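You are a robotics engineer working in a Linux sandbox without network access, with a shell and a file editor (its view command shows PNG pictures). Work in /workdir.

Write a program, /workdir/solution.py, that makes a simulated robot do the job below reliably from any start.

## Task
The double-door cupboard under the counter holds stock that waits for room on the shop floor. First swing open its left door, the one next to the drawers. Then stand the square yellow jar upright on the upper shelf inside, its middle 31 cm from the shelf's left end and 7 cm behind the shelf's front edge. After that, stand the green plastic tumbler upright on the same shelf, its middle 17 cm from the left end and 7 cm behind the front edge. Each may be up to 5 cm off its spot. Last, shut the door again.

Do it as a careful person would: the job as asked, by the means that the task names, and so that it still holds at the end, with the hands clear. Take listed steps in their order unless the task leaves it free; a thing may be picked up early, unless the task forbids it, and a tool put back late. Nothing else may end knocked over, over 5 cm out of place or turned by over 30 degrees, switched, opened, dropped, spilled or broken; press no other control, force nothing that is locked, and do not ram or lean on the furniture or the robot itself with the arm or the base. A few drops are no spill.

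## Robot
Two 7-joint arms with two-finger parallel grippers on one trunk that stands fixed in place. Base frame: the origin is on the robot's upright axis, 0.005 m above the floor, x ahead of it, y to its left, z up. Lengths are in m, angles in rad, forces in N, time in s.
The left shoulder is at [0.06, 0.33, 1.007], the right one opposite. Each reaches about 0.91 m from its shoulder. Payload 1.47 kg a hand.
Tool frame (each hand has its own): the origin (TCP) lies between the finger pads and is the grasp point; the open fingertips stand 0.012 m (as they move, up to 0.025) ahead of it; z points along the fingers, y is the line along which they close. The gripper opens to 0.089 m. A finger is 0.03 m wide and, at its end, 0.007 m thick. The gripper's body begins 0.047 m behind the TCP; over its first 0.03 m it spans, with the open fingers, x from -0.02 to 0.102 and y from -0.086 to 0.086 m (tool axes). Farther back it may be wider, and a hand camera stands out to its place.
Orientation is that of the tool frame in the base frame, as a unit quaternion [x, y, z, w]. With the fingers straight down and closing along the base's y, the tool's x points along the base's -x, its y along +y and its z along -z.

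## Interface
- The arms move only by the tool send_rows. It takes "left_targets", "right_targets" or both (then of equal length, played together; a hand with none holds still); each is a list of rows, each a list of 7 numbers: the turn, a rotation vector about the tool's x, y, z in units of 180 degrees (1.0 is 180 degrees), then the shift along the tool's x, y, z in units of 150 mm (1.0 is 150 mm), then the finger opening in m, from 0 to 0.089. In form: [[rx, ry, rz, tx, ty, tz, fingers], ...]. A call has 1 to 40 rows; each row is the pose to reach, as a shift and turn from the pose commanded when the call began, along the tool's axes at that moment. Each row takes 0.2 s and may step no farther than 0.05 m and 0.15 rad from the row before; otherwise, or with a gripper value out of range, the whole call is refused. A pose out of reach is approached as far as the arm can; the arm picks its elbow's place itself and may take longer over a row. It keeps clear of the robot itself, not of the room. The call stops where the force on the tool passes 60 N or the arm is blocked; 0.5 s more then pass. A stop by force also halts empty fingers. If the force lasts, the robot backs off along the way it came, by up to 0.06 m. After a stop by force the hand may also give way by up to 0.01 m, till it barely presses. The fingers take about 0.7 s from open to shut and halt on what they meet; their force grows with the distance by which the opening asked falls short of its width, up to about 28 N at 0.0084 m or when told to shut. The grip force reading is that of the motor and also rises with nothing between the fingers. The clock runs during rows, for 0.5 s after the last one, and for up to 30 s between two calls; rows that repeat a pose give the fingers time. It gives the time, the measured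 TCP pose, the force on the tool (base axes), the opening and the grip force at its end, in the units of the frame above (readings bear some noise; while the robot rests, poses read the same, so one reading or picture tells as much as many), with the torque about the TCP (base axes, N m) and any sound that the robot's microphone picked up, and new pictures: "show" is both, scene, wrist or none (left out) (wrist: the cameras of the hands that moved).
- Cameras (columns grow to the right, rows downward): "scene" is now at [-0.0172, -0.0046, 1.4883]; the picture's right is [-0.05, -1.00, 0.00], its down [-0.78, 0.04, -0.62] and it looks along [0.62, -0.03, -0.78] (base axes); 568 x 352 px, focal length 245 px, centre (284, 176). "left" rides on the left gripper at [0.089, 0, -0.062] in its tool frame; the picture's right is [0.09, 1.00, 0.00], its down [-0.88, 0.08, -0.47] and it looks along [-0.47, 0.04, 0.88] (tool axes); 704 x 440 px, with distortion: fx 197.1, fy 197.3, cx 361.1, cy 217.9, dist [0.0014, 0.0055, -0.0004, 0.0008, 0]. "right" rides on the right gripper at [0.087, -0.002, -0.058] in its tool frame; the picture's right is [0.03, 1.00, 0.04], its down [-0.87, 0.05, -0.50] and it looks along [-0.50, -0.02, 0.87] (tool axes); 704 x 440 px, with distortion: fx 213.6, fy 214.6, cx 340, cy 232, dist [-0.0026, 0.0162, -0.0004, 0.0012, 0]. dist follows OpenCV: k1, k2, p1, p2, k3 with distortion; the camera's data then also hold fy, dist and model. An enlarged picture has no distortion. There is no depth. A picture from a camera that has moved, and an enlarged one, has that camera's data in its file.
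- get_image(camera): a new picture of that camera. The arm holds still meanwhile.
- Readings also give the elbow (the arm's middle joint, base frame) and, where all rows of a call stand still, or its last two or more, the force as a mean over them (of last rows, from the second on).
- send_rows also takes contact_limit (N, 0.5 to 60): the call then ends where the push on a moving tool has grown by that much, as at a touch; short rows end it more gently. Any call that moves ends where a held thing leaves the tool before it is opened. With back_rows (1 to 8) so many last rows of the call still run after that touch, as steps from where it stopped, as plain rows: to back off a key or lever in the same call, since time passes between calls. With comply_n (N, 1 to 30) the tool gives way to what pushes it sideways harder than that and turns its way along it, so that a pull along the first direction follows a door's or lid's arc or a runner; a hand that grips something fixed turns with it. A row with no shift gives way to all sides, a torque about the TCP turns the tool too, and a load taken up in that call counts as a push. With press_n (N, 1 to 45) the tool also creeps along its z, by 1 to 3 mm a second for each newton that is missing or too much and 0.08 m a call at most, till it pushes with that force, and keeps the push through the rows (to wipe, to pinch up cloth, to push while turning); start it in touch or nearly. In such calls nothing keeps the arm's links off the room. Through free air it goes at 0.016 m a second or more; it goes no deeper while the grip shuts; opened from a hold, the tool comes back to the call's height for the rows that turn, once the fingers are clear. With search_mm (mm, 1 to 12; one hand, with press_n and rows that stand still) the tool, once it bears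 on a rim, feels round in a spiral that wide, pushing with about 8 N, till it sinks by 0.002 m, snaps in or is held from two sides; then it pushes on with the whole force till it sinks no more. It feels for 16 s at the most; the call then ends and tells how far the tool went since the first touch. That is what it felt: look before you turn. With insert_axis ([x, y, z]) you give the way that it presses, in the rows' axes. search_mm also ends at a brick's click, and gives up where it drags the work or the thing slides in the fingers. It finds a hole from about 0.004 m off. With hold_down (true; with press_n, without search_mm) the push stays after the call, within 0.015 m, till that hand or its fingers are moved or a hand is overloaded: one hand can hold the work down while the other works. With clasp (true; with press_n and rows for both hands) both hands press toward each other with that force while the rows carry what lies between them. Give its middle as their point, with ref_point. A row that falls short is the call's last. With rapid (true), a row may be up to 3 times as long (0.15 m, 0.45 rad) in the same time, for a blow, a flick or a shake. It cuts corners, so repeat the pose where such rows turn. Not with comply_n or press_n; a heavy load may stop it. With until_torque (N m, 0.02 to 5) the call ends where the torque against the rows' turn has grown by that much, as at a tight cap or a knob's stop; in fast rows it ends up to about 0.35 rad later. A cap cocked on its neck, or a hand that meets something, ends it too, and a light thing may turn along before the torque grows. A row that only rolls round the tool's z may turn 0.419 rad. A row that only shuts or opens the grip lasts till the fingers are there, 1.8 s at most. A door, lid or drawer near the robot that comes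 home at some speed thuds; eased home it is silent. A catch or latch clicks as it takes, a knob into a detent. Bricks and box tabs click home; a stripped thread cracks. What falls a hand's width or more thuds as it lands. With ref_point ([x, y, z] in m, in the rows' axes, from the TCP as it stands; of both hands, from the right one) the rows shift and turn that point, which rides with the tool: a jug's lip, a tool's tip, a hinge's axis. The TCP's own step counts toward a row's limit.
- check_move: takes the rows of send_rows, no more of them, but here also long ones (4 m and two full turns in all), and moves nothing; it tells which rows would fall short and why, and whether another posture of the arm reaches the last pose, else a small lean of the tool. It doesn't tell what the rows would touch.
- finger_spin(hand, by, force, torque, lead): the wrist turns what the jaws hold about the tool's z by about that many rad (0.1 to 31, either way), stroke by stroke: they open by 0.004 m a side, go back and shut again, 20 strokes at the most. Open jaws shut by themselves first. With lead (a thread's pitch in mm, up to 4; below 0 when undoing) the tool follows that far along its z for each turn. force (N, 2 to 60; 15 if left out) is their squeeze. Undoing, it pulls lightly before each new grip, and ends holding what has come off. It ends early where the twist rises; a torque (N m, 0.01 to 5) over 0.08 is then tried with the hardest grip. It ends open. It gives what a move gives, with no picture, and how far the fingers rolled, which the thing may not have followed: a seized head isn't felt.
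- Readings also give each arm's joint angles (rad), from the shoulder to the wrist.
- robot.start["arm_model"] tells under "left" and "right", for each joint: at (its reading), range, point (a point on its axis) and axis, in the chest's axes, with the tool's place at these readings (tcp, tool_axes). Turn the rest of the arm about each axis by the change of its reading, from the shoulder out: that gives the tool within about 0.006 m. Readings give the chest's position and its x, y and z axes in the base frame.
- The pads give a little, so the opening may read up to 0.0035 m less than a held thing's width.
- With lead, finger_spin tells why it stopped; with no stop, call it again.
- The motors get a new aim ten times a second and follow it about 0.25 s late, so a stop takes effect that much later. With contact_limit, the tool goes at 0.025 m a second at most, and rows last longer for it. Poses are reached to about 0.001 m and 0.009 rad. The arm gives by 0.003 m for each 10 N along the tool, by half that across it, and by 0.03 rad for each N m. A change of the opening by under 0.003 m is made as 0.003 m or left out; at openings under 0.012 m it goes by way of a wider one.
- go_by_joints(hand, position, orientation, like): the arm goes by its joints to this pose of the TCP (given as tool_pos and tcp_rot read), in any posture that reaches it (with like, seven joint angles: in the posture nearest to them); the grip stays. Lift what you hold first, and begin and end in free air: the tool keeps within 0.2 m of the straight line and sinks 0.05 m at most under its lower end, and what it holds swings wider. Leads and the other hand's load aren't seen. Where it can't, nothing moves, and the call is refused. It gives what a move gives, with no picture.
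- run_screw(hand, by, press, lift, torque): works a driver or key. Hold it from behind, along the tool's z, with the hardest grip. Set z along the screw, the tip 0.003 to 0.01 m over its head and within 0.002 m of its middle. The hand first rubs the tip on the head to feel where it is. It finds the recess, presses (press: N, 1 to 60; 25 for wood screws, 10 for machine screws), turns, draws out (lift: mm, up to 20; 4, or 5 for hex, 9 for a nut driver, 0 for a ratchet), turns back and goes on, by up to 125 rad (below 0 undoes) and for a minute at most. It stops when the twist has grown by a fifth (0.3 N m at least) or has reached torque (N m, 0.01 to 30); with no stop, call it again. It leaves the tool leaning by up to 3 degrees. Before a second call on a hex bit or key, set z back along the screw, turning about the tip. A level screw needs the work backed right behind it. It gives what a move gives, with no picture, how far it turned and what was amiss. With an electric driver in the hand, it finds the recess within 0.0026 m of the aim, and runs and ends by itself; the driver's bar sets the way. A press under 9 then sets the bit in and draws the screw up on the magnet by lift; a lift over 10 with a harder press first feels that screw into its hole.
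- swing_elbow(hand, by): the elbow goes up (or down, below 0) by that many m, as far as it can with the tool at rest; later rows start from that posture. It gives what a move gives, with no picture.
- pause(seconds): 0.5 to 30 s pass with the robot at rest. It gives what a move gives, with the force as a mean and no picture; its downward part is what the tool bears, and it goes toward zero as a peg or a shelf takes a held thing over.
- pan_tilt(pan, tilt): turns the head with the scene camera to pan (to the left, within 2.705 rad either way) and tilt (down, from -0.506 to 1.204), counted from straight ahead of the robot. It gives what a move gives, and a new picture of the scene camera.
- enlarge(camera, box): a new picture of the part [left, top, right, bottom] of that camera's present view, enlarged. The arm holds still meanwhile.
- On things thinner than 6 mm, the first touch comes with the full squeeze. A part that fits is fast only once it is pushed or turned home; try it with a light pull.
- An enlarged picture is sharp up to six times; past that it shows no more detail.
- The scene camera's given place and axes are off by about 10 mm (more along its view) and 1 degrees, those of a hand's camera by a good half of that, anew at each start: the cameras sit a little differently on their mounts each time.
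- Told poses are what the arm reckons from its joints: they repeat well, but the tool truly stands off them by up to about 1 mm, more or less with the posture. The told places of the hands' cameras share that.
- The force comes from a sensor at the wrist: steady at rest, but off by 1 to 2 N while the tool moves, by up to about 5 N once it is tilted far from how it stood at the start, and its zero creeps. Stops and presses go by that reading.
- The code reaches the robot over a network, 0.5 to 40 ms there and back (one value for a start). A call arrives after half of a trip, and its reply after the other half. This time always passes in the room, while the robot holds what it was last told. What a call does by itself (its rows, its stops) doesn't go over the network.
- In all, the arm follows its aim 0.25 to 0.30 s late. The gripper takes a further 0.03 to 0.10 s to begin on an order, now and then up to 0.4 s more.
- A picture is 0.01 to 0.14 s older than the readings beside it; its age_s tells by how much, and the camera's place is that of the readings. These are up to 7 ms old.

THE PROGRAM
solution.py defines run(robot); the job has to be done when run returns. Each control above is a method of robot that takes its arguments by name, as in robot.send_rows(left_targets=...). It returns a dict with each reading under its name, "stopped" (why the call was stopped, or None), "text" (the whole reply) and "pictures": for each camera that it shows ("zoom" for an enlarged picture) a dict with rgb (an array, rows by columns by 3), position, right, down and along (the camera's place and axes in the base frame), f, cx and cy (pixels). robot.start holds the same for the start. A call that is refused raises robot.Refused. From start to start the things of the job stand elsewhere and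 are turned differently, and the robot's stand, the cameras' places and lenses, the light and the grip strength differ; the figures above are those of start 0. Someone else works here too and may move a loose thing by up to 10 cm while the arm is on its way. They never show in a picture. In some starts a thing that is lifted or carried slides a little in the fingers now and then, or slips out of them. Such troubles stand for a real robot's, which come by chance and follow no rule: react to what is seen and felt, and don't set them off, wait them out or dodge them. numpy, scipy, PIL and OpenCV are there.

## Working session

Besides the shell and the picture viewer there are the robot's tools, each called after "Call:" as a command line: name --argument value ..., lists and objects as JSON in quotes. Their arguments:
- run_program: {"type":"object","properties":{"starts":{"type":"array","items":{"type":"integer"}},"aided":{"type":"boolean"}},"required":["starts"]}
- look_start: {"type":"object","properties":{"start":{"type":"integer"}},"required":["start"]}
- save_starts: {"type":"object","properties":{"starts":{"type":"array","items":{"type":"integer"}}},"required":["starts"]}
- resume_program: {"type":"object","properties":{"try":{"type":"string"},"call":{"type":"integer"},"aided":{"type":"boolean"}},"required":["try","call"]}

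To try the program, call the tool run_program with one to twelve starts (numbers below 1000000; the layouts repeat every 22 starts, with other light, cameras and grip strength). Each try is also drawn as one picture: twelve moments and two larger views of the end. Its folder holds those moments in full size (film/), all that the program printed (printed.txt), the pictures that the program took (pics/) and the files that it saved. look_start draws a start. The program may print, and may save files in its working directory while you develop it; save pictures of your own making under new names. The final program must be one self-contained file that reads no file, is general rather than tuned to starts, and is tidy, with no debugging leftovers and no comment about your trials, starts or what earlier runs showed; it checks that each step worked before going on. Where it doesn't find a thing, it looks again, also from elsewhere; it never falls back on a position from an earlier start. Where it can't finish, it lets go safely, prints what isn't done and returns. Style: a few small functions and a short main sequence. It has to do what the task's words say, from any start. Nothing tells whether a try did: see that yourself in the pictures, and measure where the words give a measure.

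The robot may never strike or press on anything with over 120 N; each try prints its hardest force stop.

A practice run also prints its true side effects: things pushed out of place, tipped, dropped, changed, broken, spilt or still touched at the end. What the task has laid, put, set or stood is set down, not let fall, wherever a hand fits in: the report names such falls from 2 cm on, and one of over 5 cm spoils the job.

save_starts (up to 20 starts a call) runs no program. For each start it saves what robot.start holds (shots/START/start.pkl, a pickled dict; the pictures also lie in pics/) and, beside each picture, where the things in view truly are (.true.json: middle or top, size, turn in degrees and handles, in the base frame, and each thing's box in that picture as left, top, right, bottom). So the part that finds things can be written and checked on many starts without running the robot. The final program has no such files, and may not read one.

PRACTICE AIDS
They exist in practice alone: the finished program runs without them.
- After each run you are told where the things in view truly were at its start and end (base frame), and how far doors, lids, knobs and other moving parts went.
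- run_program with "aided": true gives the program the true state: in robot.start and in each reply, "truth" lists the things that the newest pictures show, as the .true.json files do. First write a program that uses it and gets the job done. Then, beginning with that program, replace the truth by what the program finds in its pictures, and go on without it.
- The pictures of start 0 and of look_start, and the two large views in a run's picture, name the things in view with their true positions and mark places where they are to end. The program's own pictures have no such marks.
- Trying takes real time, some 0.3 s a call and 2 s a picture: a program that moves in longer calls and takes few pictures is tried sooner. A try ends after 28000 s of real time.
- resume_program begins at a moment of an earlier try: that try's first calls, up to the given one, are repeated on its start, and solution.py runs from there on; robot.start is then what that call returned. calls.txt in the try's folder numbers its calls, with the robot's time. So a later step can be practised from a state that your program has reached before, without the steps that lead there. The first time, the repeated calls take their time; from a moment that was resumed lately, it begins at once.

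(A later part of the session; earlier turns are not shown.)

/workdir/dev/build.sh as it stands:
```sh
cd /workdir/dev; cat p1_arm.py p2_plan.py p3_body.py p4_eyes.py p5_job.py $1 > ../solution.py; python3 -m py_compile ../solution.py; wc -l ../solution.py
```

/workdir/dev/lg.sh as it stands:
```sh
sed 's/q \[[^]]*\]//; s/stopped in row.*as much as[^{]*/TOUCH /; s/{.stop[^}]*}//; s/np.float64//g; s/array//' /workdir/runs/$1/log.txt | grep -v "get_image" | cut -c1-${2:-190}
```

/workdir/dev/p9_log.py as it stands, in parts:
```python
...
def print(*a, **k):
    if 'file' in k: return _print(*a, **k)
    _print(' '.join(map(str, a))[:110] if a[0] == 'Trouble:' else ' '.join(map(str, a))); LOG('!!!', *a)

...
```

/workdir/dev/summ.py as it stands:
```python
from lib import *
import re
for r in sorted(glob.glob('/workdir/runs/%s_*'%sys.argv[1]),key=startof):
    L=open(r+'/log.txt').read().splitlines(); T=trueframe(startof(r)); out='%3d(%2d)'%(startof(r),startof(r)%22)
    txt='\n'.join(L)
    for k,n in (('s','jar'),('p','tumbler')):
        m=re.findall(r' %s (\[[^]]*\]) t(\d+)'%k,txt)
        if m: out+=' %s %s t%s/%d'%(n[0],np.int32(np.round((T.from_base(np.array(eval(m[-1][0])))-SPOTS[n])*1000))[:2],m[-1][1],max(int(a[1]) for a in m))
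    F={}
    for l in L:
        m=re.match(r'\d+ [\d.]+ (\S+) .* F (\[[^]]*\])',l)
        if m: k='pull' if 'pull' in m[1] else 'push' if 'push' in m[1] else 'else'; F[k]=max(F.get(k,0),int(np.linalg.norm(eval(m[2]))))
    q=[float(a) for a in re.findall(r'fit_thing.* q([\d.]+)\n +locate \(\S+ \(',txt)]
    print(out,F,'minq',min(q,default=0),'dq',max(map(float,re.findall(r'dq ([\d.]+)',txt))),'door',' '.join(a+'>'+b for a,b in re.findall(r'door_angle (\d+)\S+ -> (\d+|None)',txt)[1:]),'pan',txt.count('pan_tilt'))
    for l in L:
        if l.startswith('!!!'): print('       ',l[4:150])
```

Call:
run_program --starts '[9,23,36,43,24,28]' --aided true

```text
start 9: the program ran to its end; ended at 597 s after 310 calls; force stops 0; side effects: none; picture: runs/016_start9/film.png
truly, at the start (base frame, m): left double base unit door middle [0.68, -0.045, 0.515], turned to 0.0 degrees (shut 0.0, open 108.0); square jar middle [0.88, -0.255, 0.965], turned -103.0 degrees; plastic tumbler middle [0.844, 0.137, 0.96], turned -9.0 degrees
truly, at the end (base frame, m): left double base unit door middle [0.68, -0.045, 0.515], turned to -0.0 degrees (shut 0.0, open 108.0); plastic tumbler middle [0.774, -0.009, 0.58], turned -32.0 degrees
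truly, parts that move: left double base unit door turns from 0 (shut) to 108 (open) degrees: 0 at the start, 0 to 90 on the way, -0 at the end; right double base unit door turns from 0 (shut) to 108 (open) degrees: 0 at the start, 0 to 0 on the way, 0 at the end; shop scale tare button slides from 0 (shut) to 2 (open) mm: -0 at the start, -0 to -0 on the way, -0 at the end; top drawer slides from 0 (shut) to 475 (open) mm: 0 at the start, 0 to 0 on the way, 0 at the end
Trouble: DEV laid the jar down
Trouble: the jar is no longer where it was
Trouble: stopped in row 7 (right hand): the held thing left the tool; the commanded pose is now the measured o
Trouble: DEV laid the tumbler down

start 23: the program ran to its end; ended at 511 s after 258 calls; force stops 0; side effects: none; picture: runs/016_start23/film.png
truly, at the start (base frame, m): left double base unit door middle [0.564, -0.063, 0.516], turned to 0.0 degrees (shut 0.0, open 108.0); square jar middle [0.673, -0.348, 0.964], turned -33.0 degrees; plastic tumbler middle [0.706, -0.002, 0.963], turned -82.0 degrees
truly, at the end (base frame, m): left double base unit door middle [0.564, -0.063, 0.516], turned to -0.0 degrees (shut 0.0, open 108.0); plastic tumbler middle [0.662, -0.098, 0.583], turned 132.0 degrees; shop scale tare button middle [0.418, -0.683, 0.969], slid to -0.0 (shut 0.0, open 0.002)
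truly, parts that move: left double base unit door turns from 0 (shut) to 108 (open) degrees: 0 at the start, 0 to 90.1 on the way, -0 at the end; shop scale tare button slides from 0 (shut) to 2 (open) mm: -0 at the start, -0 to -0 on the way, -0 at the end; right double base unit door turns from 0 (shut) to 108 (open) degrees: 0 at the start, 0 to 0 on the way, 0 at the end; top drawer slides from 0 (shut) to 475 (open) mm: 0 at the start, 0 to 0 on the way, 0 at the end
Trouble: DEV laid the jar down
Trouble: DEV laid the tumbler down

start 36: the program ran to its end; ended at 505 s after 254 calls; force stops 0; side effects: none; picture: runs/016_start36/film.png
truly, at the start (base frame, m): left double base unit door middle [0.644, 0.011, 0.508], turned to 0.0 degrees (shut 0.0, open 108.0); square jar middle [0.734, -0.334, 0.956], turned -137.0 degrees; plastic tumbler middle [0.775, 0.156, 0.954], turned 13.0 degrees
truly, at the end (base frame, m): left double base unit door middle [0.644, 0.011, 0.508], turned to -0.0 degrees (shut 0.0, open 108.0); square jar middle [0.733, -0.099, 0.576], turned -176.0 degrees; top double base unit shelf top [0.924, -0.224, 0.518], turned -92.0 degrees; plastic tumbler middle [0.741, 0.041, 0.574], turned 85.0 degrees
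truly, parts that move: left double base unit door turns from 0 (shut) to 108 (open) degrees: 0 at the start, 0 to 90.2 on the way, -0 at the end; right double base unit door turns from 0 (shut) to 108 (open) degrees: 0 at the start, 0 to 0 on the way, 0 at the end; shop scale tare button slides from 0 (shut) to 2 (open) mm: -0 at the start, -0 to -0 on the way, -0 at the end; top drawer slides from 0 (shut) to 475 (open) mm: 0 at the start, 0 to 0 on the way, 0 at the end
Trouble: DEV laid the jar down
Trouble: DEV laid the tumbler down

start 43: the program ran to its end; ended at 473 s after 246 calls; force stops 0; side effects: none; picture: runs/016_start43/film.png
truly, at the start (base frame, m): left double base unit door middle [0.628, 0.192, 0.507], turned to 0.0 degrees (shut 0.0, open 108.0); square jar middle [0.86, -0.032, 0.957], turned 93.0 degrees; plastic tumbler middle [0.766, 0.389, 0.955], turned -26.0 degrees
truly, at the end (base frame, m): left double base unit door middle [0.628, 0.192, 0.507], turned to -0.0 degrees (shut 0.0, open 108.0); square jar middle [0.72, 0.087, 0.577], turned -12.0 degrees; top double base unit shelf top [0.917, -0.032, 0.517], turned -90.0 degrees; plastic tumbler middle [0.721, 0.227, 0.575], turned -30.0 degrees
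truly, parts that move: left double base unit door turns from 0 (shut) to 108 (open) degrees: 0 at the start, 0 to 73.7 on the way, -0 at the end; right double base unit door turns from 0 (shut) to 108 (open) degrees: 0 at the start, 0 to 0 on the way, 0 at the end; shop scale tare button slides from 0 (shut) to 2 (open) mm: -0 at the start, -0 to -0 on the way, -0 at the end; top drawer slides from 0 (shut) to 475 (open) mm: 0 at the start, 0 to 0 on the way, 0 at the end; second drawer slides from 0 (shut) to 475 (open) mm: 0 at the start, 0 to 0 on the way, 0 at the end; printer print key slides from 0 (shut) to 2 (open) mm: -0 at the start, -0 to -0 on the way, -0 at the end
Trouble: the jar is no longer where it was
Trouble: DEV laid the jar down
Trouble: DEV laid the tumbler down

start 24: the program ran to its end; ended at 530 s after 298 calls; force stops 0; side effects: none; picture: runs/016_start24/film.png
truly, at the start (base frame, m): left double base unit door middle [0.634, -0.102, 0.516], turned to 0.0 degrees (shut 0.0, open 108.0); square jar middle [0.758, -0.498, 0.968], turned -121.0 degrees; plastic tumbler middle [0.683, -0.139, 0.965], turned 47.0 degrees
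truly, at the end (base frame, m): left double base unit door middle [0.634, -0.102, 0.516], turned to -0.0 degrees (shut 0.0, open 108.0); square jar middle [0.626, -0.243, 0.588], turned -40.0 degrees; top double base unit shelf top [0.685, -0.464, 0.526], turned -134.0 degrees; plastic tumbler middle [0.723, -0.144, 0.585], turned -93.0 degrees; shop scale tare button middle [0.428, -0.701, 0.97], slid to -0.0 (shut 0.0, open 0.002)
truly, parts that move: left double base unit door turns from 0 (shut) to 108 (open) degrees: 0 at the start, 0 to 89.9 on the way, -0 at the end; shop scale tare button slides from 0 (shut) to 2 (open) mm: -0 at the start, -0 to -0 on the way, -0 at the end; right double base unit door turns from 0 (shut) to 108 (open) degrees: 0 at the start, 0 to 0 on the way, 0 at the end; spray bottle trigger turns from 0 (shut) to 20 (open) degrees: -0 at the start, -0 to -0 on the way, -0 at the end
Trouble: DEV laid the jar down
Trouble: DEV laid the tumbler down
Trouble: the tumbler is no longer where it was

start 28: the program ran to its end; ended at 500 s after 269 calls; force stops 0; side effects: none; picture: runs/016_start28/film.png
truly, at the start (base frame, m): left double base unit door middle [0.696, -0.04, 0.513], turned to 0.0 degrees (shut 0.0, open 108.0); square jar middle [0.747, -0.076, 0.966], turned -152.0 degrees; plastic tumbler middle [0.889, 0.029, 0.958], turned -172.0 degrees
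truly, at the end (base frame, m): left double base unit door middle [0.696, -0.04, 0.513], turned to -0.0 degrees (shut 0.0, open 108.0); square jar middle [0.799, -0.138, 0.586], turned -171.0 degrees; plastic tumbler middle [0.786, 0.002, 0.578], turned 178.0 degrees
truly, parts that move: left double base unit door turns from 0 (shut) to 108 (open) degrees: 0 at the start, 0 to 89.9 on the way, -0 at the end; right double base unit door turns from 0 (shut) to 108 (open) degrees: 0 at the start, 0 to 0 on the way, 0 at the end; shop scale tare button slides from 0 (shut) to 2 (open) mm: -0 at the start, -0 to -0 on the way, -0 at the end
Trouble: DEV laid the jar down
Trouble: DEV laid the tumbler down
```

```bash
cd /workdir/dev; python3 summ.py 016 | grep -v DEV | cut -c1-170; sh build.sh "p9_log.py"
```

```text
  9( 9) j [1 2] t0/89 t [0 1] t0/87 {'else': 6, 'pull': 9, 'push': 0} minq 0.18 dq 0.13 door 90>89 90>89 0>0 pan 0
        Trouble: the jar is no longer where it was
        Trouble: stopped in row 7 (right hand): the held thing left the tool; the commanded pose is now the measured one
 23( 1) j [0 1] t0/90 t [-1  4] t0/87 {'else': 3, 'pull': 15, 'push': 2} minq 0.17 dq 0.19 door 90>90 90>90 20>19 0>0 pan 0
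 24( 2) j [-1 -2] t0/92 t [ 1 -2] t0/101 {'else': 3, 'pull': 12, 'push': 2} minq 0.09 dq 0.32 door 90>89 90>89 0>0 pan 0
        Trouble: the tumbler is no longer where it was
 28( 6) j [ 0 -1] t0/91 t [-1 -1] t0/88 {'else': 3, 'pull': 9, 'push': 1} minq 0.16 dq 0.16 door 90>89 90>89 0>0 pan 0
 36(14) j [ 0 -2] t0/90 t [0 0] t0/87 {'else': 5, 'pull': 7, 'push': 1} minq 0.17 dq 0.18 door 90>90 90>90 0>0 pan 0
 43(21) j [-2 -3] t0/67 t [-2 -2] t0/87 {'else': 26, 'pull': 13, 'push': 1} minq 0.15 dq 0.17 door 44>44 73>74 73>73 0>0 pan 0
        Trouble: the jar is no longer where it was
1278 ../solution.py
```

Call:
run_program --starts '[45,46,47,48,49,50,51,52,53,54,55]' --aided true

```text
start 45: the program ran to its end; ended at 254 s after 140 calls; force stops 0; side effects: none; picture: runs/017_start45/film.png
truly, at the start (base frame, m): left double base unit door middle [0.564, -0.063, 0.516], turned to 0.0 degrees (shut 0.0, open 108.0); square jar middle [0.673, -0.348, 0.964], turned -33.0 degrees; plastic tumbler middle [0.706, -0.002, 0.963], turned -82.0 degrees
truly, at the end (base frame, m): left double base unit door middle [0.564, -0.063, 0.516], turned to -0.0 degrees (shut 0.0, open 108.0); square jar middle [0.573, -0.207, 0.584], turned -40.0 degrees; plastic tumbler middle [0.659, -0.096, 0.583], turned -158.0 degrees; shop scale tare button middle [0.418, -0.683, 0.969], slid to -0.0 (shut 0.0, open 0.002)
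truly, parts that move: left double base unit door turns from 0 (shut) to 108 (open) degrees: 0 at the start, 0 to 90.2 on the way, -0 at the end; shop scale tare button slides from 0 (shut) to 2 (open) mm: -0 at the start, -0 to -0 on the way, -0 at the end; right double base unit door turns from 0 (shut) to 108 (open) degrees: 0 at the start, 0 to 0 on the way, 0 at the end

start 46: the program ran to its end; ended at 251 s after 141 calls; force stops 0; side effects: none; picture: runs/017_start46/film.png
truly, at the start (base frame, m): left double base unit door middle [0.634, -0.102, 0.516], turned to 0.0 degrees (shut 0.0, open 108.0); square jar middle [0.758, -0.498, 0.968], turned -121.0 degrees; plastic tumbler middle [0.683, -0.139, 0.965], turned 47.0 degrees
truly, at the end (base frame, m): left double base unit door middle [0.634, -0.102, 0.516], turned to -0.0 degrees (shut 0.0, open 108.0); square jar middle [0.627, -0.246, 0.588], turned -130.0 degrees; top double base unit shelf top [0.685, -0.464, 0.526], turned -134.0 degrees; plastic tumbler middle [0.725, -0.144, 0.585], turned -19.0 degrees; shop scale tare button middle [0.428, -0.701, 0.97], slid to -0.0 (shut 0.0, open 0.002)
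truly, parts that move: left double base unit door turns from 0 (shut) to 108 (open) degrees: 0 at the start, 0 to 89.8 on the way, -0 at the end; shop scale tare button slides from 0 (shut) to 2 (open) mm: -0 at the start, -0 to -0 on the way, -0 at the end; right double base unit door turns from 0 (shut) to 108 (open) degrees: 0 at the start, 0 to 0 on the way, 0 at the end; spray bottle trigger turns from 0 (shut) to 20 (open) degrees: -0 at the start, -0 to -0 on the way, -0 at the end

start 47: the program ran to its end; ended at 244 s after 143 calls; force stops 0; side effects: none; picture: runs/017_start47/film.png
truly, at the start (base frame, m): left double base unit door middle [0.665, -0.261, 0.511], turned to 0.0 degrees (shut 0.0, open 108.0); square jar middle [0.681, -0.632, 0.961], turned 65.0 degrees; plastic tumbler middle [0.735, -0.416, 0.953], turned 169.0 degrees
truly, at the end (base frame, m): left double base unit door middle [0.665, -0.261, 0.511], turned to -0.0 degrees (shut 0.0, open 108.0); square jar middle [0.666, -0.404, 0.581], turned 48.0 degrees; top double base unit shelf top [0.734, -0.62, 0.521], turned -131.0 degrees; plastic tumbler middle [0.759, -0.296, 0.573], turned 125.0 degrees
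truly, parts that move: left double base unit door turns from 0 (shut) to 108 (open) degrees: 0 at the start, 0 to 89.9 on the way, -0 at the end; right double base unit door turns from 0 (shut) to 108 (open) degrees: 0 at the start, 0 to 0 on the way, 0 at the end; shop scale tare button slides from 0 (shut) to 2 (open) mm: -0 at the start, -0 to -0 on the way, -0 at the end

start 48: the program ran to its end; ended at 283 s after 166 calls; force stops 0; side effects: none; picture: runs/017_start48/film.png
truly, at the start (base frame, m): left double base unit door middle [0.617, -0.414, 0.517], turned to 0.0 degrees (shut 0.0, open 108.0); square jar middle [0.457, -0.806, 0.969], turned -152.0 degrees; plastic tumbler middle [0.644, -0.548, 0.963], turned -31.0 degrees
truly, at the end (base frame, m): left double base unit door middle [0.617, -0.414, 0.517], turned to -0.0 degrees (shut 0.0, open 108.0); square jar middle [0.604, -0.556, 0.589], turned 130.0 degrees; top double base unit shelf top [0.648, -0.778, 0.527], turned -137.0 degrees; plastic tumbler middle [0.707, -0.463, 0.583], turned -74.0 degrees
truly, parts that move: left double base unit door turns from 0 (shut) to 108 (open) degrees: 0 at the start, 0 to 90.8 on the way, -0 at the end; right double base unit door turns from 0 (shut) to 108 (open) degrees: 0 at the start, 0 to 0 on the way, 0 at the end

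start 49: the program ran to its end; ended at 271 s after 158 calls; force stops 0; side effects: none; picture: runs/017_start49/film.png
truly, at the start (base frame, m): left double base unit door middle [0.648, -0.224, 0.509], turned to 0.0 degrees (shut 0.0, open 108.0); square jar middle [0.622, -0.502, 0.958], turned -142.0 degrees; plastic tumbler middle [0.797, -0.138, 0.952], turned 119.0 degrees
truly, at the end (base frame, m): left double base unit door middle [0.648, -0.224, 0.509], turned to -0.0 degrees (shut 0.0, open 108.0); square jar middle [0.643, -0.366, 0.578], turned 138.0 degrees; top double base unit shelf top [0.703, -0.585, 0.519], turned -133.0 degrees; plastic tumbler middle [0.74, -0.264, 0.572], turned 53.0 degrees
truly, parts that move: left double base unit door turns from 0 (shut) to 108 (open) degrees: 0 at the start, 0 to 89.6 on the way, -0 at the end; right double base unit door turns from 0 (shut) to 108 (open) degrees: 0 at the start, 0 to 0 on the way, 0 at the end; shop scale tare button slides from 0 (shut) to 2 (open) mm: -0 at the start, -0 to -0 on the way, -0 at the end; top drawer slides from 0 (shut) to 475 (open) mm: 0 at the start, 0 to 0 on the way, 0 at the end

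start 50: the program ran to its end; ended at 267 s after 145 calls; force stops 0; side effects: none; picture: runs/017_start50/film.png
truly, at the start (base frame, m): left double base unit door middle [0.696, -0.04, 0.513], turned to 0.0 degrees (shut 0.0, open 108.0); square jar middle [0.747, -0.076, 0.966], turned -152.0 degrees; plastic tumbler middle [0.889, 0.029, 0.958], turned -172.0 degrees
truly, at the end (base frame, m): left double base unit door middle [0.696, -0.04, 0.513], turned to -0.0 degrees (shut 0.0, open 108.0); square jar middle [0.804, -0.137, 0.586], turned -175.0 degrees; plastic tumbler middle [0.784, 0.004, 0.578], turned 176.0 degrees
truly, parts that move: left double base unit door turns from 0 (shut) to 108 (open) degrees: 0 at the start, 0 to 89.8 on the way, -0 at the end; right double base unit door turns from 0 (shut) to 108 (open) degrees: 0 at the start, 0 to 0 on the way, 0 at the end

start 51: the program ran to its end; ended at 271 s after 152 calls; force stops 0; side effects: none; picture: runs/017_start51/film.png
truly, at the start (base frame, m): left double base unit door middle [0.663, 0.183, 0.51], turned to 0.0 degrees (shut 0.0, open 108.0); square jar middle [0.843, -0.2, 0.956], turned -96.0 degrees; plastic tumbler middle [0.673, 0.318, 0.958], turned 32.0 degrees
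truly, at the end (base frame, m): left double base unit door middle [0.663, 0.183, 0.51], turned to -0.0 degrees (shut 0.0, open 108.0); square jar middle [0.754, 0.072, 0.576], turned -90.0 degrees; top double base unit shelf top [0.946, -0.048, 0.519], turned -91.0 degrees; plastic tumbler middle [0.757, 0.215, 0.578], turned 32.0 degrees
truly, parts that move: left double base unit door turns from 0 (shut) to 108 (open) degrees: 0 at the start, 0 to 90.1 on the way, -0 at the end; right double base unit door turns from 0 (shut) to 108 (open) degrees: 0 at the start, 0 to 0 on the way, 0 at the end; shop scale tare button slides from 0 (shut) to 2 (open) mm: -0 at the start, -0 to -0 on the way, -0 at the end
Trouble: the tumbler is no longer where it was

start 52: the program ran to its end; ended at 261 s after 145 calls; force stops 0; side effects: none; picture: runs/017_start52/film.png
truly, at the start (base frame, m): left double base unit door middle [0.625, -0.239, 0.506], turned to 0.0 degrees (shut 0.0, open 108.0); square jar middle [0.655, -0.555, 0.951], turned -73.0 degrees; plastic tumbler middle [0.767, -0.202, 0.946], turned -100.0 degrees; shop scale tare button middle [0.439, -0.851, 0.959], slid to -0.0 (shut 0.0, open 0.002)
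truly, at the end (base frame, m): left double base unit door middle [0.625, -0.239, 0.506], turned to -0.0 degrees (shut 0.0, open 108.0); square jar middle [0.621, -0.381, 0.571], turned -132.0 degrees; top double base unit shelf top [0.686, -0.6, 0.515], turned -133.0 degrees; plastic tumbler middle [0.719, -0.281, 0.566], turned -164.0 degrees
truly, parts that move: left double base unit door turns from 0 (shut) to 108 (open) degrees: 0 at the start, 0 to 89.9 on the way, -0 at the end; shop scale tare button slides from 0 (shut) to 2 (open) mm: -0 at the start, -0 to -0 on the way, -0 at the end; right double base unit door turns from 0 (shut) to 108 (open) degrees: 0 at the start, 0 to 0 on the way, 0 at the end

start 53: the program ran to its end; ended at 270 s after 150 calls; force stops 0; side effects: none; picture: runs/017_start53/film.png
truly, at the start (base frame, m): left double base unit door middle [0.68, -0.045, 0.515], turned to 0.0 degrees (shut 0.0, open 108.0); square jar middle [0.88, -0.255, 0.965], turned -103.0 degrees; plastic tumbler middle [0.844, 0.137, 0.96], turned -9.0 degrees
truly, at the end (base frame, m): left double base unit door middle [0.68, -0.045, 0.515], turned to -0.0 degrees (shut 0.0, open 108.0); square jar middle [0.779, -0.15, 0.585], turned -84.0 degrees; plastic tumbler middle [0.775, -0.011, 0.58], turned -47.0 degrees
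truly, parts that move: left double base unit door turns from 0 (shut) to 108 (open) degrees: 0 at the start, 0 to 89.9 on the way, -0 at the end; right double base unit door turns from 0 (shut) to 108 (open) degrees: 0 at the start, 0 to 0 on the way, 0 at the end; shop scale tare button slides from 0 (shut) to 2 (open) mm: -0 at the start, -0 to -0 on the way, -0 at the end; top drawer slides from 0 (shut) to 475 (open) mm: 0 at the start, 0 to 0 on the way, 0 at the end
Trouble: the tumbler is no longer where it was

start 54: the program ran to its end; ended at 272 s after 157 calls; force stops 0; side effects: none; picture: runs/017_start54/film.png
truly, at the start (base frame, m): left double base unit door middle [0.722, 0.035, 0.52], turned to 0.0 degrees (shut 0.0, open 108.0); square jar middle [0.794, -0.389, 0.966], turned 134.0 degrees; plastic tumbler middle [0.781, 0.019, 0.969], turned 49.0 degrees
truly, at the end (base frame, m): left double base unit door middle [0.722, 0.035, 0.52], turned to -0.0 degrees (shut 0.0, open 108.0); square jar middle [0.812, -0.076, 0.586], turned 90.0 degrees; top double base unit shelf top [0.998, -0.204, 0.53], turned -93.0 degrees; plastic tumbler middle [0.817, 0.061, 0.589], turned 76.0 degrees
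truly, parts that move: left double base unit door turns from 0 (shut) to 108 (open) degrees: 0 at the start, 0 to 90.1 on the way, -0 at the end; right double base unit door turns from 0 (shut) to 108 (open) degrees: 0 at the start, 0 to 0 on the way, 0 at the end; shop scale tare button slides from 0 (shut) to 2 (open) mm: -0 at the start, -0 to -0 on the way, -0 at the end

start 55: the program ran to its end; ended at 253 s after 145 calls; force stops 0; side effects: none; picture: runs/017_start55/film.png
truly, at the start (base frame, m): left double base unit door middle [0.624, -0.203, 0.511], turned to 0.0 degrees (shut 0.0, open 108.0); square jar middle [0.617, -0.477, 0.956], turned 153.0 degrees; plastic tumbler middle [0.766, -0.173, 0.958], turned 92.0 degrees
truly, at the end (base frame, m): left double base unit door middle [0.624, -0.203, 0.511], turned to -0.0 degrees (shut 0.0, open 108.0); square jar middle [0.626, -0.346, 0.576], turned 51.0 degrees; top double base unit shelf top [0.698, -0.561, 0.52], turned -130.0 degrees; plastic tumbler middle [0.717, -0.24, 0.578], turned 28.0 degrees
truly, parts that move: left double base unit door turns from 0 (shut) to 108 (open) degrees: 0 at the start, 0 to 90 on the way, -0 at the end; right double base unit door turns from 0 (shut) to 108 (open) degrees: 0 at the start, 0 to 0 on the way, 0 at the end; shop scale tare button slides from 0 (shut) to 2 (open) mm: -0 at the start, -0 to -0 on the way, -0 at the end
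```

```bash
cd /workdir/dev; python3 summ.py 017 | sed 's/minq [0-9.]* //' | cut -c1-150; python3 - <<'E'
import re,numpy as np
L=open('/workdir/runs/016_start43/log.txt').read().splitlines()
for i,l in enumerate(L):
    m=re.match(r'\d+ [\d.]+ (\S+) .* F (\[[^]]*\])',l)
    if m and 'pull' not in m[1] and np.linalg.norm(eval(m[2]))>10:
        print('\n'.join(re.sub(r'q \[[^]]*\]','',a)[:220] for a in L[i-2:i+3])); print()
E
```

```text
 45( 1) j [0 2] t0/1 t [0 0] t0/6 {'else': 6, 'pull': 9, 'push': 2} dq 0.17 door 90>89 90>89 0>0 pan 0
 46( 2) j [1 0] t0/3 t [-1  0] t0/5 {'else': 4, 'pull': 14, 'push': 4} dq 0.07 door 90>89 90>89 0>0 pan 0
 47( 3) j [0 0] t0/4 t [-3 -2] t0/9 {'else': 2, 'pull': 7, 'push': 1} dq 0.25 door 90>87 90>87 0>0 pan 0
 48( 4) j [-1  0] t0/3 t [0 1] t0/6 {'else': 6, 'pull': 10, 'push': 1} dq 0.61 door 54>54 90>89 90>89 0>0 pan 0
 49( 5) j [-1 -1] t0/2 t [-2 -1] t0/5 {'else': 2, 'pull': 13, 'push': 3} dq 0.24 door 90>89 90>87 20>19 0>0 pan 0
 50( 6) j [-1  4] t0/6 t [-3 -3] t0/4 {'else': 4, 'pull': 14, 'push': 0} dq 0.13 door 90>89 90>89 0>0 pan 0
 51( 7) j [ 2 -1] t0/3 t [-1 -2] t0/1 {'else': 8, 'pull': 15, 'push': 1} dq 0.39 door 90>90 90>90 0>0 pan 0
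        Trouble: the tumbler is no longer where it was
 52( 8) j [ 1 -2] t0/5 t [1 2] t0/6 {'else': 5, 'pull': 11, 'push': 0} dq 0.1 door 90>89 90>89 0>0 pan 0
 53( 9) j [1 2] t0/2 t [2 1] t0/6 {'else': 3, 'pull': 12, 'push': 0} dq 0.18 door 90>89 90>90 0>0 pan 0
        Trouble: the tumbler is no longer where it was
 54(10) j [0 1] t0/4 t [ 3 -2] t0/7 {'else': 7, 'pull': 6, 'push': 1} dq 0.16 door 90>90 90>90 0>0 pan 0
 55(11) j [0 0] t0/2 t [0 0] t0/6 {'else': 6, 'pull': 7, 'push': 0} dq 0.16 door 90>89 90>89 0>0 pan 0
88 170.6 put_down/travel/trace/glide l [0.7196, 0.1075, 1.0213]  F [-0.1, 0.1, -4.9] o 0.0775 19.6    door 73.7 s [0.739, 0.118, 0.999] t66 p [0.766, 0.389, 0.955] t0
89 171.6 put_down/travel/trace/go l [0.7188, 0.1072, 1.0209]  F [0.5, 0.4, -5.4] o 0.0775 19.6  dq 0.02   door 73.7 s [0.725, 0.111, 0.981] t23 p [0.766, 0.389, 0.955] t0
90 175.8 stow/put_down/trace/glide l [0.7245, 0.1067, 0.9833]  F [4.8, 1.4, 26.2] o 0.0772 19.1    door 73.7 s [0.73, 0.11, 0.964] t13 p [0.766, 0.389, 0.955] t0
91 178.3 stow/put_down/set_fingers l [0.7243, 0.1071, 0.9832]  F [-0.1, 0.3, 0.2] o 0.0887 0.2    door 73.7 s [0.737, 0.114, 0.957] t0 p [0.766, 0.389, 0.955] t0
92 180.2 stow/put_down/trace/glide l [0.7058, 0.1009, 0.99]  F [-0.2, 0.1, 0.2] o 0.0887 0.0    door 73.7 s [0.736, 0.114, 0.957] t0 p [0.766, 0.389, 0.955] t0
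```

Call:
run_program --starts '[56,57,58,59,60,61,62,63,64,65,66]' --aided true

```text
start 56: the program ran to its end; ended at 270 s after 152 calls; force stops 0; side effects: none; picture: runs/018_start56/film.png
truly, at the start (base frame, m): left double base unit door middle [0.54, -0.459, 0.519], turned to 0.0 degrees (shut 0.0, open 108.0); square jar middle [0.507, -0.808, 0.965], turned 130.0 degrees; plastic tumbler middle [0.663, -0.679, 0.96], turned 22.0 degrees
truly, at the end (base frame, m): left double base unit door middle [0.54, -0.459, 0.519], turned to -0.0 degrees (shut 0.0, open 108.0); square jar middle [0.546, -0.604, 0.585], turned 129.0 degrees; top double base unit shelf top [0.621, -0.815, 0.528], turned -129.0 degrees
truly, parts that move: left double base unit door turns from 0 (shut) to 108 (open) degrees: 0 at the start, 0 to 90.5 on the way, -0 at the end; right double base unit door turns from 0 (shut) to 108 (open) degrees: 0 at the start, 0 to 0 on the way, 0 at the end; shop scale tare button slides from 0 (shut) to 2 (open) mm: -0 at the start, -0 to -0 on the way, -0 at the end

start 57: the program ran to its end; ended at 261 s after 156 calls; force stops 0; side effects: none; picture: runs/018_start57/film.png
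truly, at the start (base frame, m): left double base unit door middle [0.713, -0.15, 0.512], turned to 0.0 degrees (shut 0.0, open 108.0); square jar middle [0.536, -0.522, 0.964], turned -47.0 degrees; plastic tumbler middle [0.661, -0.296, 0.955], turned 27.0 degrees
truly, at the end (base frame, m): left double base unit door middle [0.713, -0.15, 0.512], turned to -0.0 degrees (shut 0.0, open 108.0); square jar middle [0.708, -0.293, 0.584], turned -138.0 degrees; top double base unit shelf top [0.769, -0.511, 0.522], turned -133.0 degrees; plastic tumbler middle [0.806, -0.191, 0.575], turned -15.0 degrees
truly, parts that move: left double base unit door turns from 0 (shut) to 108 (open) degrees: 0 at the start, 0 to 90 on the way, -0 at the end; right double base unit door turns from 0 (shut) to 108 (open) degrees: 0 at the start, 0 to 0 on the way, 0 at the end; shop scale tare button slides from 0 (shut) to 2 (open) mm: -0 at the start, -0 to -0 on the way, -0 at the end

start 58: the program ran to its end; ended at 244 s after 134 calls; force stops 0; side effects: none; picture: runs/018_start58/film.png
truly, at the start (base frame, m): left double base unit door middle [0.644, 0.011, 0.508], turned to 0.0 degrees (shut 0.0, open 108.0); square jar middle [0.734, -0.334, 0.956], turned -137.0 degrees; plastic tumbler middle [0.775, 0.156, 0.954], turned 13.0 degrees
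truly, at the end (base frame, m): left double base unit door middle [0.644, 0.011, 0.508], turned to -0.0 degrees (shut 0.0, open 108.0); square jar middle [0.735, -0.098, 0.576], turned -175.0 degrees; top double base unit shelf top [0.924, -0.224, 0.518], turned -92.0 degrees; plastic tumbler middle [0.741, 0.043, 0.574], turned 25.0 degrees
truly, parts that move: left double base unit door turns from 0 (shut) to 108 (open) degrees: 0 at the start, 0 to 90 on the way, -0 at the end; right double base unit door turns from 0 (shut) to 108 (open) degrees: 0 at the start, 0 to 0 on the way, 0 at the end; shop scale tare button slides from 0 (shut) to 2 (open) mm: -0 at the start, -0 to -0 on the way, -0 at the end; top drawer slides from 0 (shut) to 475 (open) mm: 0 at the start, 0 to 0 on the way, 0 at the end

start 59: the program ran to its end; ended at 282 s after 171 calls; force stops 0; side effects: none; picture: runs/018_start59/film.png
truly, at the start (base frame, m): left double base unit door middle [0.672, -0.036, 0.507], turned to 0.0 degrees (shut 0.0, open 108.0); square jar middle [0.662, -0.284, 0.954], turned 105.0 degrees; plastic tumbler middle [0.796, -0.147, 0.95], turned 31.0 degrees
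truly, at the end (base frame, m): left double base unit door middle [0.672, -0.036, 0.507], turned to -0.0 degrees (shut 0.0, open 108.0); square jar middle [0.678, -0.18, 0.574], turned 123.0 degrees; top double base unit shelf top [0.751, -0.393, 0.516], turned -130.0 degrees; plastic tumbler middle [0.765, -0.072, 0.57], turned -13.0 degrees; shop scale tare button middle [0.52, -0.643, 0.96], slid to -0.0 (shut 0.0, open 0.002)
truly, parts that move: left double base unit door turns from 0 (shut) to 108 (open) degrees: 0 at the start, 0 to 89.9 on the way, -0 at the end; shop scale tare button slides from 0 (shut) to 2 (open) mm: -0 at the start, -0 to -0 on the way, -0 at the end; right double base unit door turns from 0 (shut) to 108 (open) degrees: 0 at the start, 0 to 0 on the way, 0 at the end

start 60: the program ran to its end; ended at 256 s after 143 calls; force stops 0; side effects: none; picture: runs/018_start60/film.png
truly, at the start (base frame, m): left double base unit door middle [0.659, -0.027, 0.502], turned to 0.0 degrees (shut 0.0, open 108.0); square jar middle [0.692, -0.341, 0.948], turned -51.0 degrees; plastic tumbler middle [0.681, -0.112, 0.95], turned 20.0 degrees
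truly, at the end (base frame, m): left double base unit door middle [0.659, -0.027, 0.502], turned to -0.0 degrees (shut 0.0, open 108.0); square jar middle [0.745, -0.142, 0.568], turned -89.0 degrees; top double base unit shelf top [0.928, -0.275, 0.512], turned -95.0 degrees; plastic tumbler middle [0.758, -0.003, 0.57], turned 63.0 degrees
truly, parts that move: left double base unit door turns from 0 (shut) to 108 (open) degrees: 0 at the start, 0 to 90.1 on the way, -0 at the end; right double base unit door turns from 0 (shut) to 108 (open) degrees: 0 at the start, 0 to 0 on the way, 0 at the end; shop scale tare button slides from 0 (shut) to 2 (open) mm: -0 at the start, -0 to -0 on the way, -0 at the end

start 61: the program ran to its end; ended at 308 s after 170 calls; force stops 0; side effects: none; picture: runs/018_start61/film.png
truly, at the start (base frame, m): left double base unit door middle [0.597, -0.266, 0.501], turned to 0.0 degrees (shut 0.0, open 108.0); square jar middle [0.427, -0.482, 0.949], turned -115.0 degrees; plastic tumbler middle [0.741, -0.162, 0.942], turned -62.0 degrees
truly, at the end (base frame, m): left double base unit door middle [0.597, -0.266, 0.501], turned to -0.0 degrees (shut 0.0, open 108.0); square jar middle [0.582, -0.405, 0.569], turned 134.0 degrees; top double base unit shelf top [0.633, -0.629, 0.511], turned -136.0 degrees; plastic tumbler middle [0.685, -0.311, 0.562], turned -134.0 degrees
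truly, parts that move: left double base unit door turns from 0 (shut) to 108 (open) degrees: 0 at the start, 0 to 90 on the way, -0 at the end; right double base unit door turns from 0 (shut) to 108 (open) degrees: 0 at the start, 0 to 0 on the way, 0 at the end; shop scale tare button slides from 0 (shut) to 2 (open) mm: -0 at the start, -0 to -0 on the way, -0 at the end; top drawer slides from 0 (shut) to 475 (open) mm: 0 at the start, 0 to 0 on the way, 0 at the end
Trouble: stopped in row 7 (right hand): the held thing left the tool; the commanded pose is now the measured o

start 62: the program ran to its end; ended at 258 s after 141 calls; force stops 0; side effects: none; picture: runs/018_start62/film.png
truly, at the start (base frame, m): left double base unit door middle [0.58, 0.161, 0.513], turned to 0.0 degrees (shut 0.0, open 108.0); square jar middle [0.714, -0.235, 0.963], turned 165.0 degrees; plastic tumbler middle [0.785, 0.022, 0.961], turned 86.0 degrees
truly, at the end (base frame, m): left double base unit door middle [0.58, 0.161, 0.513], turned to -0.0 degrees (shut 0.0, open 108.0); square jar middle [0.668, 0.048, 0.583], turned 176.0 degrees; plastic tumbler middle [0.666, 0.188, 0.581], turned 65.0 degrees
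truly, parts that move: left double base unit door turns from 0 (shut) to 108 (open) degrees: 0 at the start, 0 to 59.9 on the way, -0 at the end; right double base unit door turns from 0 (shut) to 108 (open) degrees: 0 at the start, 0 to 0 on the way, 0 at the end; shop scale tare button slides from 0 (shut) to 2 (open) mm: -0 at the start, -0 to -0 on the way, -0 at the end

start 63: the program ran to its end; ended at 253 s after 145 calls; force stops 0; side effects: none; picture: runs/018_start63/film.png
truly, at the start (base frame, m): left double base unit door middle [0.694, -0.066, 0.51], turned to 0.0 degrees (shut 0.0, open 108.0); square jar middle [0.785, -0.395, 0.955], turned -41.0 degrees; plastic tumbler middle [0.828, 0.065, 0.956], turned 87.0 degrees
truly, at the end (base frame, m): left double base unit door middle [0.694, -0.066, 0.51], turned to -0.0 degrees (shut 0.0, open 108.0); square jar middle [0.789, -0.166, 0.575], turned -85.0 degrees; plastic tumbler middle [0.789, -0.025, 0.576], turned 69.0 degrees
truly, parts that move: left double base unit door turns from 0 (shut) to 108 (open) degrees: 0 at the start, 0 to 89.9 on the way, -0 at the end; right double base unit door turns from 0 (shut) to 108 (open) degrees: 0 at the start, 0 to 0 on the way, 0 at the end; shop scale tare button slides from 0 (shut) to 2 (open) mm: -0 at the start, -0 to -0 on the way, -0 at the end

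start 64: the program ran to its end; ended at 255 s after 143 calls; force stops 0; side effects: none; picture: runs/018_start64/film.png
truly, at the start (base frame, m): left double base unit door middle [0.618, 0.377, 0.511], turned to 0.0 degrees (shut 0.0, open 108.0); square jar middle [0.813, 0.112, 0.958], turned -124.0 degrees; plastic tumbler middle [0.915, 0.259, 0.957], turned -99.0 degrees
truly, at the end (base frame, m): left double base unit door middle [0.618, 0.377, 0.511], turned to -0.0 degrees (shut 0.0, open 108.0); square jar middle [0.722, 0.277, 0.578], turned -88.0 degrees; top double base unit shelf top [0.921, 0.174, 0.521], turned -86.0 degrees; plastic tumbler middle [0.698, 0.414, 0.577], turned -89.0 degrees
truly, parts that move: left double base unit door turns from 0 (shut) to 108 (open) degrees: 0 at the start, 0 to 69.9 on the way, -0 at the end; right double base unit door turns from 0 (shut) to 108 (open) degrees: 0 at the start, 0 to 0 on the way, 0 at the end; shop scale tare button slides from 0 (shut) to 2 (open) mm: -0 at the start, -0 to -0 on the way, -0 at the end
Trouble: the jar is no longer where it was

start 65: the program ran to its end; ended at 263 s after 135 calls; force stops 0; side effects: none; picture: runs/018_start65/film.png
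truly, at the start (base frame, m): left double base unit door middle [0.628, 0.192, 0.507], turned to 0.0 degrees (shut 0.0, open 108.0); square jar middle [0.86, -0.031, 0.957], turned 93.0 degrees; plastic tumbler middle [0.765, 0.39, 0.955], turned -26.0 degrees
truly, at the end (base frame, m): left double base unit door middle [0.628, 0.192, 0.507], turned to -0.0 degrees (shut 0.0, open 108.0); square jar middle [0.727, 0.085, 0.577], turned 74.0 degrees; top double base unit shelf top [0.917, -0.031, 0.517], turned -90.0 degrees; plastic tumbler middle [0.72, 0.224, 0.575], turned -30.0 degrees
truly, parts that move: left double base unit door turns from 0 (shut) to 108 (open) degrees: 0 at the start, 0 to 76 on the way, -0 at the end; right double base unit door turns from 0 (shut) to 108 (open) degrees: 0 at the start, 0 to 0 on the way, 0 at the end; shop scale tare button slides from 0 (shut) to 2 (open) mm: -0 at the start, -0 to -0 on the way, -0 at the end; top drawer slides from 0 (shut) to 475 (open) mm: 0 at the start, 0 to 0 on the way, 0 at the end

start 66: the program ran to its end; ended at 397 s after 176 calls; force stops 0; side effects: green cup is still touched; picture: runs/018_start66/film.png
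truly, at the start (base frame, m): left double base unit door middle [0.615, -0.09, 0.506], turned to 0.0 degrees (shut 0.0, open 108.0); square jar middle [0.698, -0.315, 0.954], turned -97.0 degrees; plastic tumbler middle [0.695, 0.005, 0.948], turned -4.0 degrees
truly, at the end (base frame, m): left double base unit door middle [0.404, 0.078, 0.506], turned to 73.8 degrees (shut 0.0, open 108.0); square jar middle [0.704, -0.204, 0.574], turned -93.0 degrees; top double base unit shelf top [0.888, -0.332, 0.515], turned -94.0 degrees; plastic tumbler middle [0.73, -0.172, 0.98], turned -24.0 degrees; sunflower jug middle [0.955, -0.064, 0.971], turned -52.0 degrees; sunflower mug middle [1.099, -0.082, 0.942], turned -150.0 degrees; sunflower plate middle [0.991, 0.136, 0.908], turned -19.0 degrees
truly, parts that move: left double base unit door turns from 0 (shut) to 108 (open) degrees: 0 at the start, 0 to 73.8 on the way, 73.8 at the end; right double base unit door turns from 0 (shut) to 108 (open) degrees: 0 at the start, 0 to 0 on the way, 0 at the end; shop scale tare button slides from 0 (shut) to 2 (open) mm: -0 at the start, -0 to -0 on the way, -0 at the end
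Trouble: nothing takes the weight
Trouble: nothing takes the weight
Trouble: nothing takes the weight
Trouble: nothing takes the weight
Trouble: nothing takes the weight
Trouble: nothing takes the weight
Trouble: nothing takes the weight
Trouble: nothing takes the weight
Trouble: nothing takes the weight
Trouble: nothing takes the weight
Trouble: nothing takes the weight
Trouble: nothing takes the weight
Not done: stand the tumbler on the shelf; make sure that the jar is still on its spot; shut the door
```

```bash
cd /workdir/dev; python3 summ.py 018 | sed 's/minq [0-9.]* //' | uniq | cut -c1-150; grep -n "grasp/set_fingers" /workdir/runs/018_start66/log.txt | cut -c1-20; sh lg.sh 018_start66 300 | grep -v "fit_thing\|route\|follow\|locate" | sed 's/door 73.8//; s/ s \[[^]]*\] t0//' | awk '/grasp\/set_fingers/{n++} n>=2' | head -44 | cut -c1-210
```

```text
 56(12) j [1 1] t0/3 t [ 0 -2] t0/2 {'else': 3, 'pull': 6, 'push': 3} dq 0.08 door 72>72 90>90 90>90 20>19 0>0 pan 0
 57(13) j [ 1 -1] t0/5 t [-1  0] t0/5 {'else': 3, 'pull': 9, 'push': 1} dq 0.24 door 90>89 90>89 0>0 pan 0
 58(14) j [-1  0] t0/8 t [-2  0] t0/2 {'else': 4, 'pull': 17, 'push': 1} dq 0.17 door 90>90 90>90 0>0 pan 0
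 59(15) j [0 1] t0/7 t [ 2 -1] t0/5 {'else': 2, 'pull': 8, 'push': 4} dq 0.48 door 90>89 90>89 0>0 pan 0
 60(16) j [0 0] t0/4 t [1 1] t0/5 {'else': 4, 'pull': 7, 'push': 2} dq 0.18 door 90>90 90>90 0>0 pan 0
 61(17) j [ 0 -5] t0/6 t [ 1 -2] t0/8 {'else': 6, 'pull': 15, 'push': 1} dq 0.37 door 90>90 90>89 0>0 pan 0
        Trouble: stopped in row 7 (right hand): the held thing left the tool; the commanded pose is now the measured one
 62(18) j [0 1] t0/3 t [  0 -11] t0/2 {'else': 11, 'pull': 7, 'push': 5} dq 0.18 door 35>35 59>60 59>60 0>0 pan 0
 63(19) j [-1 -6] t0/12 t [-2  3] t0/2 {'else': 2, 'pull': 17, 'push': 3} dq 0.16 door 90>90 90>90 0>0 pan 0
 64(20) j [0 2] t0/3 t [  2 -12] t0/5 {'else': 3, 'pull': 9, 'push': 1} dq 0.09 door 69>69 69>69 0>0 pan 0
        Trouble: the jar is no longer where it was
 65(21) j [0 4] t0/4 t [ 1 -3] t0/4 {'else': 3, 'pull': 6, 'push': 2} dq 0.13 door 45>45 75>76 75>76 0>0 pan 0
 66( 0) j [2 1] t0/3 t [108  25] t14/14 {'else': 4, 'pull': 6, 'push': 1} dq 0.06 door 58>58 72>74 pan 0
        Trouble: nothing takes the weight
        Not done: stand the tumbler on the shelf; make sure that the jar is still on its spot; shut the door
125:59 108.5 stow/pi
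183:92 161.6 stow/pi
92 161.6 stow/pick_up/grasp/set_fingers r [0.6889, 0.002, 0.9675]  F [0.1, -0.5, 0.3] o 0.0711 28.0     p [0.696, 0.006, 0.948] t0
93 163.5 stow/pick_up/trace/glide r [0.6886, 0.0006, 1.0294]  F [0.4, -0.4, -0.2] o 0.0711 28.0     p [0.695, 0.004, 1.01] t0
94 165.5 put_down/travel/trace/glide r [0.611, 0.0221, 1.0162]  F [0.5, -0.7, 0.1] o 0.0711 27.9     p [0.617, 0.026, 0.997] t1
95 166.8 put_down/travel/trace/glide r [0.5353, 0.0271, 1.002]  F [0.3, -0.6, 0.0] o 0.0699 24.6     p [0.542, 0.031, 0.984] t1
96 168.2 put_down/travel/trace/glide r [0.498, 0.0069, 0.9368]  F [0.3, -0.6, 0.0] o 0.0692 23.0     p [0.505, 0.011, 0.923] t3
97 169.1 put_down/travel/trace/go r [0.4984, 0.0062, 0.9376]  F [0.5, -0.4, 0.1] o 0.0692 21.9  dq 0.06    p [0.505, 0.01, 0.924] t3
98 170.2 put_down/travel/trace/glide r [0.5044, -0.0016, 0.8835]  F [0.4, -0.8, -0.3] o 0.0692 22.0     p [0.511, 0.002, 0.869] t4
99 171.3 put_down/travel/trace/glide r [0.5077, -0.0173, 0.8343]  F [0.6, -0.8, -0.1] o 0.0692 21.9     p [0.514, -0.014, 0.82] t5
100 172.5 put_down/travel/trace/glide r [0.5047, -0.0351, 0.7916]  F [0.2, -0.7, -0.4] o 0.0692 22.1     p [0.512, -0.033, 0.778] t3
101 173.8 put_down/travel/trace/glide r [0.5375, -0.0496, 0.7428]  F [0.3, -0.3, 0.4] o 0.0692 22.4     p [0.544, -0.048, 0.729] t5
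102 175.0 put_down/travel/trace/glide r [0.5669, -0.0606, 0.7025]  F [0.4, -0.4, -0.1] o 0.0692 22.1     p [0.574, -0.06, 0.689] t5
103 175.9 put_down/travel/trace/go r [0.5658, -0.0604, 0.7028]  F [0.5, -0.7, 0.4] o 0.0692 22.0  dq 0.02    p [0.573, -0.06, 0.689] t5
104 177.6 put_down/travel/trace/glide r [0.5944, -0.0649, 0.672]  F [0.5, -0.3, -0.1] o 0.068 24.5     p [0.603, -0.065, 0.664] t5
105 178.3 put_down/travel/trace/glide r [0.6041, -0.0677, 0.6673]  F [0.3, -0.5, 0.0] o 0.068 24.8     p [0.613, -0.067, 0.66] t5
106 183.3 stow/put_down/trace/glide r [0.7041, -0.0647, 0.6331]  F [0.5, -0.4, -0.3] o 0.0669 27.8     p [0.714, -0.064, 0.631] t7
107 184.2 stow/put_down/trace/go r [0.7043, -0.0639, 0.6326]  F [0.4, -0.2, 0.1] o 0.0669 27.6  dq 0.04    p [0.714, -0.064, 0.631] t7
108 190.7 put_down/lower/shift/glide r [0.7047, -0.0643, 0.5725]  F [0.4, -0.2, -0.4] o 0.0669 27.7     p [0.714, -0.064, 0.571] t7
!!! Trouble: nothing takes the weight
109 192.6 put_down/travel/trace/glide r [0.6885, -0.0732, 0.6109]  F [0.2, -0.2, -0.2] o 0.0669 27.5     p [0.698, -0.073, 0.609] t6
110 193.7 put_down/travel/trace/glide r [0.6588, -0.0683, 0.6434]  F [0.8, -0.7, -0.3] o 0.0669 27.0     p [0.668, -0.068, 0.641] t6
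111 194.9 put_down/travel/trace/glide r [0.6144, -0.0535, 0.6744]  F [0.5, -0.2, 0.1] o 0.0669 28.0     p [0.624, -0.053, 0.673] t6
112 195.8 put_down/travel/trace/go r [0.615, -0.0537, 0.6746]  F [0.4, -0.4, -0.1] o 0.0669 27.8  dq 0.01    p [0.624, -0.053, 0.673] t7
113 197.2 put_down/travel/trace/glide r [0.5591, -0.0317, 0.709]  F [0.3, -0.6, -0.6] o 0.0669 28.0     p [0.568, -0.03, 0.707] t7
114 198.3 put_down/travel/trace/glide r [0.5418, -0.0283, 0.7596]  F [-0.2, -0.4, -0.5] o 0.0669 27.4     p [0.551, -0.026, 0.758] t8
115 199.6 put_down/travel/trace/glide r [0.5173, -0.0271, 0.8091]  F [0.1, -0.4, -0.4] o 0.0669 27.7     p [0.526, -0.024, 0.807] t9
116 200.7 put_down/travel/trace/glide r [0.4853, -0.0289, 0.86]  F [0.0, -0.5, 0.0] o 0.0669 27.3     p [0.494, -0.025, 0.858] t7
117 201.7 put_down/travel/trace/go r [0.4855, -0.0291, 0.8608]  F [0.3, -0.2, 0.2] o 0.0669 27.7  dq 0.01    p [0.494, -0.025, 0.859] t7
118 202.9 put_down/travel/trace/glide r [0.5004, -0.0365, 0.9103]  F [0.6, -0.6, 0.0] o 0.0669 27.2     p [0.509, -0.033, 0.908] t8
119 204.0 put_down/travel/trace/glide r [0.5072, -0.0504, 0.9623]  F [0.0, -0.3, 0.0] o 0.0669 27.8     p [0.516, -0.046, 0.96] t8
120 205.2 put_down/travel/trace/glide r [0.5058, -0.0712, 1.011]  F [0.5, -0.3, 0.2] o 0.0665 26.2     p [0.514, -0.067, 1.012] t8
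121 206.3 put_down/travel/trace/glide r [0.5433, -0.1048, 1.0393]  F [0.6, -0.3, -0.3] o 0.0665 26.6     p [0.552, -0.101, 1.04] t8
122 207.4 put_down/travel/trace/glide r [0.5752, -0.1454, 1.0642]  F [0.3, -0.7, 0.5] o 0.0665 26.8     p [0.584, -0.142, 1.065] t7
123 208.5 put_down/travel/trace/go r [0.5754, -0.1457, 1.0641]  F [0.3, -0.2, -0.2] o 0.0665 26.5  dq 0.06    p [0.584, -0.143, 1.065] t7
124 209.9 put_down/travel/trace/glide r [0.6164, -0.1982, 1.0832]  F [0.0, -0.4, -0.1] o 0.0657 24.0     p [0.627, -0.196, 1.088] t9
125 214.9 unload/put_down/trace/glide r [0.7124, -0.1748, 1.0472]  F [-0.1, -0.5, -0.3] o 0.0657 23.8     p [0.723, -0.172, 1.052] t9
126 223.4 put_down/lower/shift/glide r [0.7132, -0.1751, 0.9525]  F [0.2, -0.5, 0.3] o 0.0654 22.9     p [0.724, -0.172, 0.962] t10
!!! Trouble: nothing takes the weight
127 224.9 put_down/travel/trace/glide r [0.6862, -0.1833, 1.0041]  F [0.1, -0.6, 0.0] o 0.0654 22.7     p [0.697, -0.181, 1.013] t10
128 226.0 put_down/travel/trace/glide r [0.654, -0.1896, 1.048]  F [0.2, -0.5, 0.0] o 0.0654 22.4     p [0.665, -0.187, 1.057] t10
129 227.3 put_down/travel/trace/glide r [0.6163, -0.1986, 1.0826]  F [0.2, 0.0, -0.3] o 0.0654 22.7     p [0.627, -0.196, 1.092] t10
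130 232.2 unload/put_down/trace/glide r [0.7128, -0.1759, 1.0473]  F [-0.2, -0.3, 0.2] o 0.0654 22.6     p [0.724, -0.173, 1.056] t10
131 240.8 put_down/lower/shift/glide r [0.713, -0.1753, 0.9526]  F [0.1, -0.3, -0.5] o 0.0654 22.6     p [0.724, -0.173, 0.962] t10
!!! Trouble: nothing takes the weight
132 242.2 put_down/travel/trace/glide r [0.6864, -0.1841, 1.0044]  F [0.0, -0.6, -0.1] o 0.0654 22.0     p [0.698, -0.182, 1.014] t10
```

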